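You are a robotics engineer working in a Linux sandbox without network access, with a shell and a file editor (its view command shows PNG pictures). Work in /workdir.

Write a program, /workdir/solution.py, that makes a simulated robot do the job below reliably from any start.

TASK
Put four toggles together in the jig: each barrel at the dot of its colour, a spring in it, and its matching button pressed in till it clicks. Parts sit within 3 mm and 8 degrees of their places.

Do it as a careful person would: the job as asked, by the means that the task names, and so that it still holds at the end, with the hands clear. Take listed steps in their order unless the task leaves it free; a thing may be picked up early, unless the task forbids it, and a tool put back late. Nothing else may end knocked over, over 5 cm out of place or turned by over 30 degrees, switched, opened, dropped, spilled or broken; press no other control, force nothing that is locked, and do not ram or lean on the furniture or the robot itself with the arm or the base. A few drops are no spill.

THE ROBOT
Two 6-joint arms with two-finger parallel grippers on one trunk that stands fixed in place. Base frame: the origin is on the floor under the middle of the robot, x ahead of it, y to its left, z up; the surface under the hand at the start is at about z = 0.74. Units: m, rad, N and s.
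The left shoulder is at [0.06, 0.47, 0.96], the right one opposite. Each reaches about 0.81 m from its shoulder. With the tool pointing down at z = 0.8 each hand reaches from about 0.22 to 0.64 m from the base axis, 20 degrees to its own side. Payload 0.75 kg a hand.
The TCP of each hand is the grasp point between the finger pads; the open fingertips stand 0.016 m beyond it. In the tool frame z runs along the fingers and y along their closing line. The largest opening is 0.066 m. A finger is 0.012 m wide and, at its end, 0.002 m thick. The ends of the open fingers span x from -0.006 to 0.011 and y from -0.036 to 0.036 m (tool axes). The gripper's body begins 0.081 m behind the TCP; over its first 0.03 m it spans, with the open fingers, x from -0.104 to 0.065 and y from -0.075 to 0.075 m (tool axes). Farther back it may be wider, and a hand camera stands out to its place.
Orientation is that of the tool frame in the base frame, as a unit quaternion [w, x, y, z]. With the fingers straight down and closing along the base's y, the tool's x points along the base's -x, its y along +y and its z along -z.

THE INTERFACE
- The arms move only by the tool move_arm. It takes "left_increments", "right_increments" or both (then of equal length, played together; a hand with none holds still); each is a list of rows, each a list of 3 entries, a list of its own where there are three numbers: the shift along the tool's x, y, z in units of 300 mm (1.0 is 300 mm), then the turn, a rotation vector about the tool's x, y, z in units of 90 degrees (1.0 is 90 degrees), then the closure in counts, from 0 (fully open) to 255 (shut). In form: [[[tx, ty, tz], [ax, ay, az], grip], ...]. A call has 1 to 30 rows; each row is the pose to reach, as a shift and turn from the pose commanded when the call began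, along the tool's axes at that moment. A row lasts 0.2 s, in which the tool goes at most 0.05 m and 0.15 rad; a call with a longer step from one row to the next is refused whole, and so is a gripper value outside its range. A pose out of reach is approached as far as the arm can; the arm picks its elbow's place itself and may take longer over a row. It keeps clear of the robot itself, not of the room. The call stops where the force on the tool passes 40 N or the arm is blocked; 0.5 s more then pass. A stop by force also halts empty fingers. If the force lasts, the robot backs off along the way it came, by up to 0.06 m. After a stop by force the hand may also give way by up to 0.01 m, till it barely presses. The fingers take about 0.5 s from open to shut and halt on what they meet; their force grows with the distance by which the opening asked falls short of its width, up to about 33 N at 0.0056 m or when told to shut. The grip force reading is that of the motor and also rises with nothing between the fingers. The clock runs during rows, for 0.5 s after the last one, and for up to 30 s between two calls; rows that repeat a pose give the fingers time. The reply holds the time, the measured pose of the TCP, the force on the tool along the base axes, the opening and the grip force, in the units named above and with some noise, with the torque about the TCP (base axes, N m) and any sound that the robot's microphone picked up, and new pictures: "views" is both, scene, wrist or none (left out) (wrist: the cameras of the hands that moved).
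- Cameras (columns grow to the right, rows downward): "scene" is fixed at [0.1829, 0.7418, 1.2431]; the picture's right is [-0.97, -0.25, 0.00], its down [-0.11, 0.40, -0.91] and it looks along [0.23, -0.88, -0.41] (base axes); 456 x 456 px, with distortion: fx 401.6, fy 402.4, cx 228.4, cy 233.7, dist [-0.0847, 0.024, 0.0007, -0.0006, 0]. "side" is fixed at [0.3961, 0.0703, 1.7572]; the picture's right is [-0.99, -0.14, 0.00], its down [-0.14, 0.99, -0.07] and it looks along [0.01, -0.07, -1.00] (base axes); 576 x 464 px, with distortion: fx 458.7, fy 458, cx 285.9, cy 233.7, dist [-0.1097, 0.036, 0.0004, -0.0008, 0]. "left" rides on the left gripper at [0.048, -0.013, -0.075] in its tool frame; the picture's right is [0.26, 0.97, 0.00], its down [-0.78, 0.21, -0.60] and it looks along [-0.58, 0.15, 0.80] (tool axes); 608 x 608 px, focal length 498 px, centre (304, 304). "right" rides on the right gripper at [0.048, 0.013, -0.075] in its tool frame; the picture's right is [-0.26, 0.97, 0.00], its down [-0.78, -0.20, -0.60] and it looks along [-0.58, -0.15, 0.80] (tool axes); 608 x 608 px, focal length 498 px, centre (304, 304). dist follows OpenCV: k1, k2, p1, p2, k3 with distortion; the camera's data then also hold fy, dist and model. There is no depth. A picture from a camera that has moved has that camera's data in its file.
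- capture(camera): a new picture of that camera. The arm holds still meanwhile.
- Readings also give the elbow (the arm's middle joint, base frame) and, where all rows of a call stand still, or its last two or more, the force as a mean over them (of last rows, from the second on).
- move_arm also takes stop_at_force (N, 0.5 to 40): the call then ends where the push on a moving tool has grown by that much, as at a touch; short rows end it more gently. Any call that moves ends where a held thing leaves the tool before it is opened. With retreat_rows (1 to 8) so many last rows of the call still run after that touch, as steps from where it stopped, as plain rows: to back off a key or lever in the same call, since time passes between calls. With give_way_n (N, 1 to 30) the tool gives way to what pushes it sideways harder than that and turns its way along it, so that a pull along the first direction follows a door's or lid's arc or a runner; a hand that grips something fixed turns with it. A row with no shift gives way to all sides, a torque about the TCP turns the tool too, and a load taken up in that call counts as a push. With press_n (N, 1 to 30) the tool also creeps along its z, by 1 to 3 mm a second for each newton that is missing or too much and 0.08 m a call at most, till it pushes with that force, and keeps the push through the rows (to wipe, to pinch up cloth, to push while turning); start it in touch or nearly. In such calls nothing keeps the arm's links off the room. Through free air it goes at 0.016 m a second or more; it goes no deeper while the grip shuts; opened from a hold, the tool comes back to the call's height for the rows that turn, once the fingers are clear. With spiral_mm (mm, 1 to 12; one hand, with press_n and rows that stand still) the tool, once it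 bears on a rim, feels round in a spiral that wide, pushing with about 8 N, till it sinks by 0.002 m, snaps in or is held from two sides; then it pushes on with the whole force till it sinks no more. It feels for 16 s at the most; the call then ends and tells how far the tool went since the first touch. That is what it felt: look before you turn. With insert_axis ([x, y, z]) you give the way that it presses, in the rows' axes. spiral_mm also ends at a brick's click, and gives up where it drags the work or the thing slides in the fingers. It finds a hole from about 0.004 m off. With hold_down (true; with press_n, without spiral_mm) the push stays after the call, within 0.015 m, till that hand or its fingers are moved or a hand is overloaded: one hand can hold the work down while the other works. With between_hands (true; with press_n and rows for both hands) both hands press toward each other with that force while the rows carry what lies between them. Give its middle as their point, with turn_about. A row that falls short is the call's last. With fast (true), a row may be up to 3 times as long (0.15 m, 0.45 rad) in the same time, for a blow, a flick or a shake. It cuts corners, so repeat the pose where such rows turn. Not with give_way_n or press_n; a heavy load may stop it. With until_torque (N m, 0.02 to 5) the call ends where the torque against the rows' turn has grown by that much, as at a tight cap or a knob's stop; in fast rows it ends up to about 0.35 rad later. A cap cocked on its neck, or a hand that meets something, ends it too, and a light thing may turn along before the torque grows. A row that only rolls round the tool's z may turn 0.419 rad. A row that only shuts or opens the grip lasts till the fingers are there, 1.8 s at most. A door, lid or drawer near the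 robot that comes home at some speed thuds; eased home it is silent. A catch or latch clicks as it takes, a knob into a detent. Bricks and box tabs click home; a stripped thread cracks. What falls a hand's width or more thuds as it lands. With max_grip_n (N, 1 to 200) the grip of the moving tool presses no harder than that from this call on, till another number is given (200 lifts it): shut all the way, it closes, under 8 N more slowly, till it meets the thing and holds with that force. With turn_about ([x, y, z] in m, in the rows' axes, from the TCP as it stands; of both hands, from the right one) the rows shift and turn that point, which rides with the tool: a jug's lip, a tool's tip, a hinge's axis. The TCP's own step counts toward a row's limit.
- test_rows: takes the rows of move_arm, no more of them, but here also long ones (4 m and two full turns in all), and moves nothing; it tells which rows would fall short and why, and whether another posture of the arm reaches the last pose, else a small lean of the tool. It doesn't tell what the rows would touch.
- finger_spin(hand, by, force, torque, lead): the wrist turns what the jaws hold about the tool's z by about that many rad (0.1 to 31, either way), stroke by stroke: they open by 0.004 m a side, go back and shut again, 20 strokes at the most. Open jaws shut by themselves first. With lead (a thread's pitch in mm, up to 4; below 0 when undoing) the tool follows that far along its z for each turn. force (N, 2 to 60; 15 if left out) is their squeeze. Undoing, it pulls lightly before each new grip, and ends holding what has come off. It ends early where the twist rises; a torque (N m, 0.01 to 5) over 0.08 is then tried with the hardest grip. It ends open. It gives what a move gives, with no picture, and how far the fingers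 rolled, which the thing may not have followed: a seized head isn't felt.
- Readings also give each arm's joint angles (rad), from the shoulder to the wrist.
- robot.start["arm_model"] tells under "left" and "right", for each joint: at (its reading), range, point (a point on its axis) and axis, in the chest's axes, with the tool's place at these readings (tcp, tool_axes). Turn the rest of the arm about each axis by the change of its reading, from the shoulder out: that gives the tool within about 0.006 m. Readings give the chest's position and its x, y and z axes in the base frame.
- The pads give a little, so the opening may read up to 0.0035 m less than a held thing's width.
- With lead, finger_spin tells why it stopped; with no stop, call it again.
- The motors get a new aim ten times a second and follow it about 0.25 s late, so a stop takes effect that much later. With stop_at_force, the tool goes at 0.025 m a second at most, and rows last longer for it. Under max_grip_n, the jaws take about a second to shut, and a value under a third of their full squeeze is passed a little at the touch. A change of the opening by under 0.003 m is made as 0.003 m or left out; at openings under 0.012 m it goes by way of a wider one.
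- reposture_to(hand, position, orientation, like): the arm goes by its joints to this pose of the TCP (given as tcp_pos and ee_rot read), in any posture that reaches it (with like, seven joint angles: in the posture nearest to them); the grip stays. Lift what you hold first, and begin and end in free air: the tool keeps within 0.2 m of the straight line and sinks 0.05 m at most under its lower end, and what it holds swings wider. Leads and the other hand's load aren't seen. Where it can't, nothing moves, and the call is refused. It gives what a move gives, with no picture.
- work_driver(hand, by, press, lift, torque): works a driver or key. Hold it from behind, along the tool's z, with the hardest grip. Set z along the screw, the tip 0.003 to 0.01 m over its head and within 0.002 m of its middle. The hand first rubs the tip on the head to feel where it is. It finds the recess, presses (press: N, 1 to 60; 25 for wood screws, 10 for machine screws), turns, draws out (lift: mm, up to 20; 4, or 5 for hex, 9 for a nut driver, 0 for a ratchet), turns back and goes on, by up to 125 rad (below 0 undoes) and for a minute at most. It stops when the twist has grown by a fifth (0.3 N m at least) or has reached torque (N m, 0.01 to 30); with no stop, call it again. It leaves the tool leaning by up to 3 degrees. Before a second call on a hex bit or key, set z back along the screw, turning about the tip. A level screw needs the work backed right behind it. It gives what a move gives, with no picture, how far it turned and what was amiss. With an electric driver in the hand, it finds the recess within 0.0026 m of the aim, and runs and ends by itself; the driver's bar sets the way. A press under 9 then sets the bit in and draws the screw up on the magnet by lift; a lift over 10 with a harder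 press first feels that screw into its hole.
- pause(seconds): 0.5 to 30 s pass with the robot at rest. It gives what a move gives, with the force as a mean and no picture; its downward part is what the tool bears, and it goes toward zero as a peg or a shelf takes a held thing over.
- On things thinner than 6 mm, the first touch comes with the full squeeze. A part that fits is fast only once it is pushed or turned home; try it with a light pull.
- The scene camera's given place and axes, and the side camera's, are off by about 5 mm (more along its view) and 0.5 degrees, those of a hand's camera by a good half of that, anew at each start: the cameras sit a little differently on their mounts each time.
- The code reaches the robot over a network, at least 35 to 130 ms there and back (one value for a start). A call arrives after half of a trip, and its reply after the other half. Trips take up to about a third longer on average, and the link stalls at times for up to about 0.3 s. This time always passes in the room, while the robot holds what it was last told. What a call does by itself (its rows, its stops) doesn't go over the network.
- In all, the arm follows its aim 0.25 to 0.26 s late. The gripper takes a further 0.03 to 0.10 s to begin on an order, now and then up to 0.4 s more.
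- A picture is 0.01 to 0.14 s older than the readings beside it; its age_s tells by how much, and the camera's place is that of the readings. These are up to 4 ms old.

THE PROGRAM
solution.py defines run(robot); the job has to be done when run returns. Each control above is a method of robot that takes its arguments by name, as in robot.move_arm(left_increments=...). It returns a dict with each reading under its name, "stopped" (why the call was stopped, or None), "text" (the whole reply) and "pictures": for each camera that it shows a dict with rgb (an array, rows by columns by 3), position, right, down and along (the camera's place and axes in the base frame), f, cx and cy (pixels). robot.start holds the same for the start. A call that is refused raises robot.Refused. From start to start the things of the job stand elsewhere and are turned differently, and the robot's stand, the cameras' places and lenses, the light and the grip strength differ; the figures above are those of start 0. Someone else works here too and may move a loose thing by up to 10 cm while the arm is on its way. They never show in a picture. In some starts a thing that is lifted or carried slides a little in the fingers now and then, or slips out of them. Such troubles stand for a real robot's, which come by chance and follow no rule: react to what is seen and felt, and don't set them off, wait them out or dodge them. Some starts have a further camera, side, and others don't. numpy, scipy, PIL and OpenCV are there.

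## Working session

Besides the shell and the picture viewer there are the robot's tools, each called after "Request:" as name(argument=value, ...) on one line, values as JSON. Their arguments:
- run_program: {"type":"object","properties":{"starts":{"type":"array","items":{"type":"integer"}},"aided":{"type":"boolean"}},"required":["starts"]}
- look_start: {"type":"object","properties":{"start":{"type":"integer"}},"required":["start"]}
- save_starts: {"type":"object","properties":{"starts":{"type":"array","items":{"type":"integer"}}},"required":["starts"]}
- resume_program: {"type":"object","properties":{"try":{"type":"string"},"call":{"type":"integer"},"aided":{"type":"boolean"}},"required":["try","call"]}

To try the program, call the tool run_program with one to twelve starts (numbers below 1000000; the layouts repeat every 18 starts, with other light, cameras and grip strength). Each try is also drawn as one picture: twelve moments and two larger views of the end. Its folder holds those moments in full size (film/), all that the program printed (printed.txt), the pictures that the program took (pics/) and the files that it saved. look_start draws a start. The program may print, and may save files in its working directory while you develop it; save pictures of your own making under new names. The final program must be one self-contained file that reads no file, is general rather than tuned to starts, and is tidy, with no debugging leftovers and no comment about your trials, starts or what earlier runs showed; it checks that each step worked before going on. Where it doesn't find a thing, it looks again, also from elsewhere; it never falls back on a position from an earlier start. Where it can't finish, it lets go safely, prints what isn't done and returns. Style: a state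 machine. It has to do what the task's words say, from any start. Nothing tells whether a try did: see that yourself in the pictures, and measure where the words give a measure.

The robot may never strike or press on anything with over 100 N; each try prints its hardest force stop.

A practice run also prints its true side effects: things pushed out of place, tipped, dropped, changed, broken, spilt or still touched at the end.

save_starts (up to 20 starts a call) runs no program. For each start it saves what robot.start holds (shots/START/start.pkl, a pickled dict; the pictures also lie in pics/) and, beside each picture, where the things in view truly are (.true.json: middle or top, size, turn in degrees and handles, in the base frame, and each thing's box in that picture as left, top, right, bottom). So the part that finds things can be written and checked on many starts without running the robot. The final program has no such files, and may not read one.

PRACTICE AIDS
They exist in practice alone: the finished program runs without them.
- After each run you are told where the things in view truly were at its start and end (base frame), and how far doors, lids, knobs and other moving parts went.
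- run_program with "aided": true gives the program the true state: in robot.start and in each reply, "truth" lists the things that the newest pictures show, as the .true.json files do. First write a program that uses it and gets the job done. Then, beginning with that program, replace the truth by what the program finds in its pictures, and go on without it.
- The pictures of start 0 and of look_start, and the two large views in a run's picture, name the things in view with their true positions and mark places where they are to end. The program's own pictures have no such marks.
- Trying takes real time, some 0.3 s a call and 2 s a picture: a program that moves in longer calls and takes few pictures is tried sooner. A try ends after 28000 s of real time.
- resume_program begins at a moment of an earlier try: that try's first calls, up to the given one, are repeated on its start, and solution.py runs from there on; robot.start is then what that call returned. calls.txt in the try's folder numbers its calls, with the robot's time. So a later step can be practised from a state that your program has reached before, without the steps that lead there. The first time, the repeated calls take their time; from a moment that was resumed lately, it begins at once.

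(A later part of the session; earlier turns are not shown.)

View /workdir/pics/a.png

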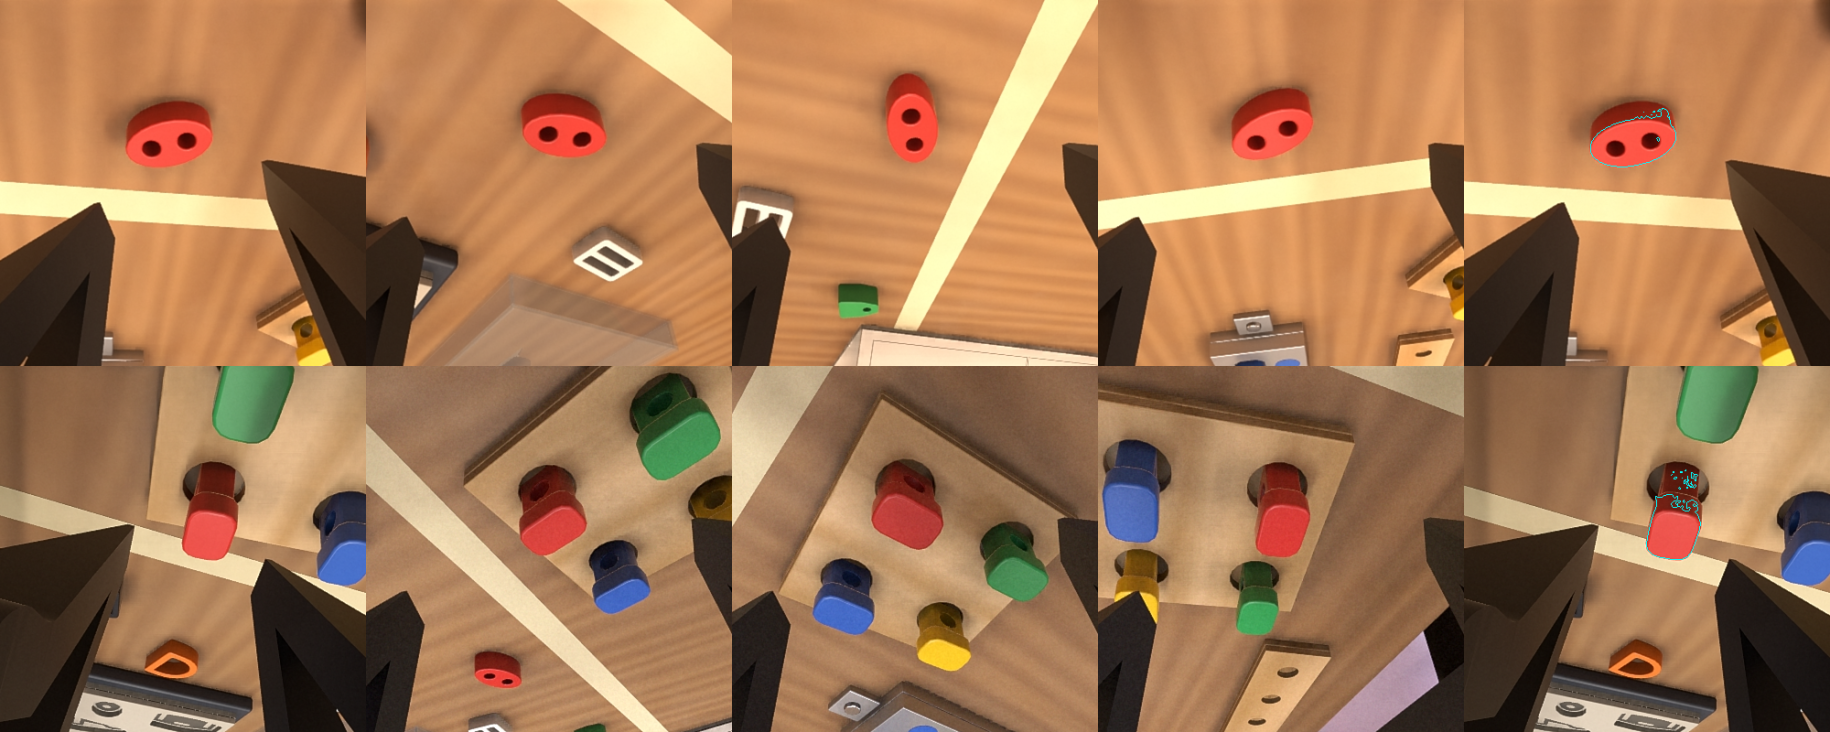

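```bash
cd /workdir && wc -l src/*.py && cat src/10_head.py src/20_arm.py src/30_view.py
```

```text
   91 src/10_head.py
  185 src/20_arm.py
  203 src/30_view.py
  137 src/40_jig.py
  340 src/50_parts.py
  215 src/60_plan.py
  486 src/70_job.py
 1657 total
"""Puts four toggles together in the jig: barrels first, then springs, then buttons.

All places are kept in one frame that is tied to the jig. Each arm learns its joint offsets
by looking at the jig, and every grasp and insertion is measured by that arm's own camera.
"""
import collections
import contextlib
import enum
import functools
import itertools
from dataclasses import dataclass, replace

import cv2
import numpy as np
from scipy.optimize import least_squares
from scipy.spatial.transform import Rotation

MM = 0.001
DEG = np.pi / 180
TABLE = 0.74
COLOURS = ("red", "yellow", "green", "blue")


# ---------------------------------------------------------------- poses (4 x 4, also in stacks)

def move(x=0.0, y=0.0, z=0.0):
    x, y, z = np.broadcast_arrays(x, y, z)
    pose = np.tile(np.eye(4), x.shape + (1, 1))
    pose[..., :3, 3] = np.stack([x, y, z], -1)
    return pose


def turn(axis, angle):
    i, j = {"x": (1, 2), "y": (2, 0), "z": (0, 1)}[axis]
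    pose = np.tile(np.eye(4), np.shape(angle) + (1, 1))
    pose[..., i, i] = pose[..., j, j] = np.cos(angle)
    pose[..., j, i] = np.sin(angle)
    pose[..., i, j] = -np.sin(angle)
    return pose


def pose_of(step):
    """The pose given by a shift and a rotation vector."""
    pose = np.eye(4)
    pose[:3, :3] = cv2.Rodrigues(np.array(step[3:], float))[0]
    pose[:3, 3] = step[:3]
    return pose


def step_of(pose):
    return np.r_[pose[:3, 3], Rotation.from_matrix(pose[:3, :3]).as_rotvec()]


def inverse(pose):
    return np.linalg.inv(pose)


def carry(pose, points):
    return np.asarray(points) @ np.swapaxes(pose[..., :3, :3], -1, -2) + (
        pose[:3, 3] if pose.ndim == 2 else pose[..., None, :3, 3])


def place_of(pose):
    return pose[..., :3, 3]


def pointing(yaw, tilt):
    """A hand that points down, leaning by tilt so that its fingers reach out towards yaw."""
    return turn("z", yaw) @ turn("y", np.pi - np.asarray(tilt))


def norm(vectors):
    return np.linalg.norm(vectors, axis=-1)


def grid(*axes):
    return np.array(list(itertools.product(*axes)), float)


def robust_solve(errors, start, sigma, scale, rounds=3):
    """Gauss-Newton with Cauchy weights on the errors and a normal prior around zero."""
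    x = np.array(start, float)
    for _ in range(rounds):
        now = errors(x)
        slope = np.array([(errors(x + step) - now) / 1e-5 for step in np.eye(len(x)) * 1e-5]).T
        weight = 1 / (1 + (now / scale) ** 2)
        x -= np.linalg.solve(slope.T @ (slope * weight[:, None]) + np.diag(1 / sigma ** 2),
                             slope.T @ (weight * now) + x / sigma ** 2)
    return x


# ---------------------------------------------------------------- the arms

UPPER_ARM = np.array([0.0595, 0.3])
FOREARM = 0.3
WRIST_TO_TCP = 0.2
FULL_OPENING = 0.066
PINCH = move(3 * MM, 0, 14.5 * MM)  # the hand's frame: where the fingertips meet, from the TCP
JOINT_SAG = np.array([0, 25, -2, 0, 4, 0]) * 1e-3  # reading less command, apart from friction
JOINT_FRICTION = np.array([1.5, 15, 5, 3, 2, 3]) * 1e-3  # how far a moving joint trails its command
JOINT_STIFFNESS = np.array([300, 300, 250, 130, 130, 60])  # N m per rad
HAND_BODY = np.vstack([grid(np.linspace(-107, 62, 9), np.linspace(-75, 75, 8), [-95]),
                       grid([-107, 62], np.linspace(-75, 75, 8), [-126]),
                       grid([61], np.linspace(-36, 36, 5), [-77])]) * MM


class Interrupted(Exception):
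    """A move ended early: by force, by reach, or because the part left the fingers."""


class Arm:
    def __init__(self, robot, side):
        self.robot, self.side = robot, side
        self.outward = 1 if side == "left" else -1
        self.signs = np.array([-1, 1, 1, -1, 1, -1]) if side == "left" else np.ones(6)
        model = robot.start["arm_model"][side]
        self.shoulder = np.add(robot.start["chest position"], model["point"][1])
        self.limits = np.delete(model["range"], 2, 0).T
        self.offsets, self.base, self.pinch = np.zeros(6), np.zeros(3), PINCH
        along = np.array([-0.5772, 0.1528 * self.outward, 0.8022])
        right = np.array([along[1], -along[0], 0]) / norm(along[:2])
        self.mount = inverse(PINCH) @ move(0.048, -0.013 * self.outward, -0.075)
        self.mount[:3, :3] = np.c_[right, np.cross(along, right), along]
        self.opening = FULL_OPENING
        self.heading, self.trim, self.sag = np.zeros(6), np.zeros(6), JOINT_SAG
        self.adrift, self.clicked = True, False
        self.read(robot.start)
        self.aim = self.command = self.joints

    def forward(self, joints):
        """The TCP as the robot reckons it."""
        q = np.moveaxis(np.asarray(joints) * self.signs, -1, 0)
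        return (move(*self.shoulder) @ turn("z", q[0]) @ turn("y", q[1])
                @ move(UPPER_ARM[0], 0, UPPER_ARM[1]) @ turn("y", q[2]) @ move(z=FOREARM)
                @ turn("z", q[3]) @ turn("y", q[4]) @ turn("z", q[5]) @ move(z=WRIST_TO_TCP))

    def hand_at(self, joints):
        return move(*self.base) @ self.forward(joints + self.offsets) @ self.pinch

    def joints_for(self, hand):
        """The readings that put the hand at a pose; not a number where it is out of reach."""
        tcp = hand @ inverse(self.pinch)
        wrist = place_of(tcp) - tcp[..., :3, 2] * WRIST_TO_TCP - self.shoulder - self.base
        upper, crook = norm(UPPER_ARM), np.arctan2(*UPPER_ARM)
        cosine = (norm(wrist) ** 2 - upper ** 2 - FOREARM ** 2) / (2 * upper * FOREARM)
        bend = np.arccos(np.where(np.abs(cosine) < 1, cosine, np.nan))
        waist = np.arctan2(wrist[..., 1], wrist[..., 0])
        lean = (np.arctan2(norm(wrist[..., :2]), wrist[..., 2])
                - np.arctan2(FOREARM * np.sin(bend), upper + FOREARM * np.cos(bend)))
        rest = turn("y", -lean - bend) @ turn("z", -waist) @ tcp
        joints = np.stack([waist, lean - crook, bend + crook,
                           np.arctan2(rest[..., 1, 2], rest[..., 0, 2]),
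                           np.arccos(rest[..., 2, 2].clip(-1, 1)),
                           np.arctan2(rest[..., 2, 1], -rest[..., 2, 0])], -1)
        return joints * self.signs - self.offsets

    def strain(self, joints):
        """How awkward a posture is; infinite near a joint's stop, full stretch or a straight wrist."""
        elbow, wrist = joints[..., 2], joints[..., 4]
        fine = (((joints > self.limits[0] + 0.1) & (joints < self.limits[1] - 0.1)).all(-1)
                & (elbow > 0.5) & (wrist > 0.3))
        cost = 6 * np.maximum(0, 1.0 - elbow) ** 2 + 4 * np.maximum(0, 0.7 - wrist) ** 2
        return np.where(fine, cost + 0.05 * joints[..., 3] ** 2 + 0.05 * joints[..., 5] ** 2, np.inf)

    @property
    def hand(self):
        return self.hand_at(self.joints)

    def read(self, reply):
        """Takes in a reply. The TCP's place refines the joint angles, which are coarser."""
        joints = np.delete(reply[self.side + "_joint angles"], 2)
        places = place_of(self.forward(joints + np.vstack([np.zeros(6), np.eye(6) * 1e-5])))
        slope = (places[1:] - places[0]) / 1e-5
        miss = reply[self.side + "_tcp_pos"] - places[0]
        self.joints = joints + slope @ np.linalg.solve(slope.T @ slope + 0.01 * np.eye(3), miss)
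        self.width = reply[self.side + "_gripper_width"]
        self.clicked |= "snap" in reply["text"]
        self.reply = reply

    def rows(self, commands):
        steps = [step_of(pose) for pose in inverse(self.forward(self.command)) @ self.forward(commands)]
        grip = int(round(255 * (1 - self.opening / FULL_OPENING)))
        return [[(step[:3] / 0.3).tolist(), (step[3:] / (np.pi / 2)).tolist(), grip] for step in steps]

    def follow(self, path, opening=None, look=False, rest=1):
        """Plays joint angles, one set a row, leading each joint by its sag and friction."""
        if not np.isfinite(path).all():
            raise Interrupted("the way is out of reach")
        if opening is not None:
            self.opening = opening
        commands = []
        for joints in list(path) + [path[-1]] * rest:
            self.heading = np.clip(self.heading + (joints - self.aim) / 0.0015, -1, 1)
            self.aim = joints
            commands.append(joints - self.sag + JOINT_FRICTION * self.heading)
        while commands:
            batch, commands = np.array(commands[:30]), commands[30:]
            options = {"views": "wrist"} if look and not commands else {}
            self.read(self.robot.move_arm(**{self.side + "_increments": self.rows(batch)}, **options))
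            self.command = batch[-1]
            if self.reply["stopped"] or "out of reach" in self.reply["text"]:
                self.aim = self.command = self.joints
                self.adrift = True
                raise Interrupted(self.reply["stopped"] or "out of reach")
        return View(self) if look else None

    def stay(self, rows=1, **options):
        return self.follow([self.aim], rest=rows - 1, **options)

    def between(self, start, goal, stride=25 * MM):
        """Evenly spaced joint angles after start, up to goal, that keep within a row's limits."""
        poses = self.forward(np.linspace(start, goal, 9))
        steps = np.array([step_of(pose) for pose in inverse(poses[:-1]) @ poses[1:]])
        count = np.ceil(8 * max(norm(steps[:, :3]).max() / stride, norm(steps[:, 3:]).max() / 0.09, 0.01))
        return list(np.linspace(start, goal, int(count) + 1)[1:])

    def line(self, start, goal, rows):
        """Joint angles that take the hand straight from one pose to another."""
        step = step_of(inverse(start) @ goal)
        return list(self.joints_for(np.array([start @ pose_of(step * k / rows) for k in range(1, rows + 1)])))

    def settle(self, hand, tolerance, tries, point=(0, 0, 0), **options):
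        """Comes down to a pose, again and again the same way, till a point in the hand is over its place.

        The joints stick and slip, so what they missed by is added to the next try.
        """
        run = self.joints_for(hand) - self.joints_for(move(z=7 * MM) @ hand)
        run = np.sign(run) * np.maximum(np.abs(run), 0.004)
        for attempt in range(0 if self.trim.any() else -1, tries):
            goal = self.joints_for(move(z=5 * MM if attempt < 0 else 0) @ hand)
            start = goal - run + self.trim
            self.follow(self.between(self.aim, start, 12 * MM) + list(start + np.outer([0, 0.4, 0.7, 0.9, 1], run)),
                        **options)
            miss = carry(self.hand, point) - carry(hand, point)
            if norm(miss[:2]) < tolerance and abs(miss[2]) < 1.5 * MM:
                break
            if attempt < tries - 1:
                self.trim = self.trim + (goal - self.joints) * max(0.4, 0.65 - 0.15 * attempt)
        return miss

    def lower(self, hand, force=0.0, rows=3):
        """Goes down to a pose, and beyond it by what the joints give under a push. Gives how far over it it stays."""
        goal = self.joints_for(hand)
        heights = self.hand_at(goal + np.vstack([np.zeros(6), np.eye(6) * 1e-5]))[:, 2, 3]
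        give = -force * (heights[1:] - heights[0]) / 1e-5 / JOINT_STIFFNESS
        self.follow(list(np.linspace(self.aim, goal + self.trim + give, rows + 1)[1:]))
        return self.hand[2, 3] - hand[2, 3]

    def rise(self, height, **options):
        """Lifts the hand straight up from where it is, as far as it can reach."""
        here = self.hand
        path = [joints for joints in self.line(here, move(z=height) @ here, int(height / 0.005) + 1)
                if np.isfinite(joints).all()]
        return self.follow(self.between(self.aim, self.joints) + path, **options)

    def anchor(self):
        """Restates the commanded pose in full, as rows only give changes. Needs free air."""
        tcp = self.forward(self.command)
        x, y, z, w = Rotation.from_matrix(tcp[:3, :3]).as_quat().tolist()
        self.read(self.robot.reposture_to(hand=self.side, position=place_of(tcp).tolist(), orientation=[w, x, y, z],
                                          like=np.insert(self.command, 2, 0).tolist()))
        self.adrift = False

    def can_reach(self, path):
        """Asks the robot whether it would get to all of these joint angles."""
        reply = self.robot.test_rows(**{self.side + "_increments": self.rows(np.array(path))})
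        return "short" not in reply["text"]

    def facing(self, target, height, turned):
        """The hand's pose, turned as given and that high over a target, that shows it above the fingers."""
        ray = turned[..., :3, :3] @ self.mount[:3, :3] @ [0, -0.3, 1]
        lens = turned[..., :3, :3] @ place_of(self.mount)
        spot = target - lens + ray * ((height + lens[..., 2]) / ray[..., 2])[..., None]
        return move(*np.moveaxis(spot, -1, 0)) @ turned


# ---------------------------------------------------------------- pictures

def finger_corners(width, depth):
    """The corners of both fingers' sections at some depths behind their tips: finger, corner, depth."""
    depth = np.asarray(depth, float)
    inner, outer, z = width / 2 + 0.1 * depth, width / 2 + 2.86 * MM + 0.41 * depth, 0.96 * MM - depth
    rear, front = -4.67 * MM - 0.36 * depth, 4.88 * MM + 0.21 * depth
    one = np.array([[rear, inner, z], [front, inner, z], [front, outer, z], [rear, outer, z]]).transpose(0, 2, 1)
    return np.array([one, one * [1, -1, 1]])


def segment(start, end, count, trim=0.15):
    """Points along an edge, each followed by the edge's direction."""
    start, end = np.asarray(start, float), np.asarray(end, float)
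    share = np.linspace(trim, 1 - trim, count)[:, None]
    return np.c_[start + (end - start) * share, np.tile((end - start) / norm(end - start), (count, 1))]


def polygon(corners, counts, trim=0.15):
    return np.vstack([segment(start, end, count, trim)
                      for start, end, count in zip(corners, np.roll(corners, -1, 0), itertools.cycle(counts))])


def circle(pose, radius, count):
    angle = np.arange(count) * 2 * np.pi / count
    out = np.c_[np.cos(angle), np.sin(angle), 0 * angle]
    return np.c_[carry(pose, out * radius), np.cross([0, 0, 1], out) @ pose[:3, :3].T]


def sample(image, pixels):
    """An image's values at pixels of any shape; zero outside."""
    flat = np.asarray(pixels, np.float32).reshape(-1, 2)
    padded = np.resize(flat, (len(flat) // 256 + 1, 256, 2))
    values = cv2.remap(image, padded, None, cv2.INTER_LINEAR).reshape((-1,) + image.shape[2:])
    return values[:len(flat)].reshape(np.shape(pixels)[:-1] + image.shape[2:])


def paint(mask, pixels, value=1):
    """Fills the convex hull of some pixels."""
    hull = cv2.convexHull((np.clip(pixels, -4000, 4000) * 8).round().astype(np.int32))
    return cv2.fillConvexPoly(mask, hull, value, shift=3)


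def disc(radius):
    return cv2.getStructuringElement(cv2.MORPH_ELLIPSE, (2 * int(radius) + 1,) * 2)


def grow(mask, pixels):
    return cv2.dilate(mask, disc(pixels))


def filled(mask, gap):
    """A mask with its narrow gaps closed and its holes filled."""
    closed = cv2.morphologyEx(mask, cv2.MORPH_CLOSE, disc(gap))
    return cv2.drawContours(closed, cv2.findContours(closed, cv2.RETR_EXTERNAL, cv2.CHAIN_APPROX_SIMPLE)[0], -1, 1, -1)


def patches(view, mask, height):
    """The middle pixel of each patch of a mask, its place at a height, and its size (square metres, face on)."""
    count, _, stats, middles = cv2.connectedComponentsWithStats(mask)
    camera = view.camera
    for middle, area in zip(middles[1:], stats[1:, 4]):
        if area >= 30:
            spot = view.ground(middle, height)
            depth = (spot - place_of(camera)) @ camera[:3, 2]
            if norm(spot - place_of(camera)) < 0.6:
                yield middle, spot, area * (depth / view.focal) ** 2 / norm(view.rays(middle))


class View:
    """A picture of a hand's camera, with the arm's readings at that moment."""

    def __init__(self, arm):
        picture = arm.reply["pictures"][arm.side]
        self.arm, self.joints, self.width = arm, arm.joints, arm.width
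        self.rgb, self.focal = np.asarray(picture["rgb"]), picture["f"]
        self.centre = np.array([picture["cx"], picture["cy"]]) - 0.5
        self.mask = functools.cache(self.looks_like)
        self.patch_mask = functools.cache(lambda material, gap: filled(self.mask(material), gap))

    @property
    def hand(self):
        return self.arm.hand_at(self.joints)

    @property
    def camera(self):
        return self.hand @ self.arm.mount

    def pixels(self, seen, points):
        """Where the points of a thing show, given its pose as seen from the camera."""
        points = carry(seen, points)
        return points[..., :2] / np.maximum(points[..., 2:], 0.005) * self.focal + self.centre

    def rays(self, pixels):
        slopes = (np.asarray(pixels) - self.centre) / self.focal
        return np.concatenate([slopes, np.ones_like(slopes[..., :1])], -1)

    def ground(self, pixels, height):
        """Where the rays through some pixels come down to a height."""
        camera = self.camera
        rays = self.rays(pixels) @ camera[:3, :3].T
        return place_of(camera) + rays * (height - camera[2, 3]) / np.minimum(rays[..., 2:], -0.01)

    def blank(self):
        return np.zeros(self.rgb.shape[:2], np.uint8)

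    def smooth(self):
        return cv2.GaussianBlur(self.rgb.astype(np.float32), (0, 0), 0.8) + 4

    def logs(self):
        return np.log(self.smooth)

    def ridges(self):
        """How much each pixel looks like the middle of a thin bright wire."""
        lines = cv2.morphologyEx(np.log(self.smooth.min(2) + 12), cv2.MORPH_TOPHAT, disc(4)).clip(0, 0.5)
        return cv2.GaussianBlur(lines, (0, 0), 1) - 0.7 * cv2.GaussianBlur(lines, (0, 0), 5)

    def looks_like(self, material):
        """The pixels that look like a colour of plastic, like wood, or like steel wire."""
        r, g, b = cv2.split(self.logs)
        red, blue, least, most = r - g, b - g, np.minimum(np.minimum(r, g), b), np.maximum(np.maximum(r, g), b)
        if material == "steel":
            ridges = cv2.morphologyEx(np.log(np.exp(least) + 16), cv2.MORPH_TOPHAT, disc(5))
            return ((ridges > 0.15) & (most - least < 0.46)).astype(np.uint8)
        mask = {"red": (red > 0.45) & (blue > -0.42 * red) & (blue < 0.3),
                "yellow": (blue < -0.5) & (red < np.minimum(0.02 - 0.45 * blue, 0.58)) & (red > -0.1),
                "green": (red < -0.2) & (blue < 0.05),
                "blue": (blue > 0.3) & (red < 0.15),
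                "wood": (red > 0.1) & (red < 0.6) & (red - blue > 0.3) & (np.abs(red + blue) < 0.3)}[material]
        return (mask & (most > np.log(24))).astype(np.uint8)

    def past_fingers(self, margin=2):
        """The pixels that the fingers leave free."""
        mask = self.blank()
        for finger in finger_corners(self.width, [0, 65 * MM]):
            paint(mask, self.pixels(inverse(self.arm.mount), finger.reshape(-1, 3)))
        return 1 - grow(mask, margin)

    def normals(self, seen, edges):
        pixels = self.pixels(seen, edges[:, :3])
        along = self.pixels(seen, edges[:, :3] + edges[:, 3:] * 1e-4) - pixels
        along /= norm(along)[:, None] + 1e-12
        return pixels, along[:, ::-1] * [1, -1]


@dataclass
class Sight:
    """A view prepared for fitting: poses go through frame into the camera's, free marks the usable pixels."""
    view: View
    frame: np.ndarray
    free: np.ndarray
    wire: bool = False  # whether thin wires are sought, and not edges

    def find_edges(self, pose, edges, reach):
        """Searches across each of a model's edges for the clearest edge in the picture.

        Gives the model's points, the pixels found, the normals, and how many points were in view.
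        """
        pixels, normals = self.view.normals(self.frame @ pose, edges)
        steps = np.arange(-reach - 1, reach + 1.01, 0.5)
        line = pixels[:, None] + steps[:, None] * normals[:, None]
        sideways = (normals[:, ::-1] * [1.5, -1.5])[:, None]
        image = self.view.ridges if self.wire else self.view.smooth
        profile = sum(sample(image, line + side * sideways) for side in (-1, 0, 1)) / 3
        if self.wire:
            contrast = profile[:, 1:-1]
        else:
            contrast = norm((profile[:, 2:] - profile[:, :-2]) / (profile.mean(1, keepdims=True) + 1))
        best = (contrast * np.exp(-0.6 * (steps[1:-1] / reach) ** 2)).argmax(1).clip(1, len(steps) - 4)
        before, peak, after = (contrast[np.arange(len(best)), best + k] for k in (-1, 0, 1))
        finer = (0.5 * (before - after) / np.minimum(before - 2 * peak + after, -1e-6)).clip(-1, 1)
        found = pixels + normals * (steps[best + 1] + 0.5 * finer)[:, None]
        inside = (np.abs(pixels - self.view.centre) < self.view.centre - reach - 2).all(1)
        shown = inside & (sample(self.free, pixels) > 0)
        used = shown & (peak > (0.04 if self.wire else 0.02)) & (sample(self.free, found) > 0)
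        return edges[used, :3], found[used], normals[used], shown.sum()


def fit_edges(sights, model, posed, sigma, reaches, start=None):
    """Lays a model's edges on those of the pictures.

    model gives the edges that show from a pose; posed turns parameters (zero as expected, sigma their
    spread) into the pose. Gives the pose, the share of the edges in view that were met, and their number.
    """
    x = np.zeros(len(sigma)) if start is None else start
    for reach in reaches:
        matches = [sight.find_edges(posed(x), model(sight.frame @ posed(x)), reach) for sight in sights]
        if sum(len(match[0]) for match in matches) < 8:
            return posed(x), 0.0, 0

        def errors(x):
            pose = posed(x)
            return np.concatenate([((sight.view.pixels(sight.frame @ pose, points) - found) * normals).sum(1) / 0.7
                                   for sight, (points, found, normals, _) in zip(sights, matches)])

        x = robust_solve(errors, x, np.asarray(sigma, float), max(reach / 3, 0.8))
    met = int((np.abs(errors(x)) < 1.3).sum())
    return posed(x), met / sum(match[3] for match in matches), met
```

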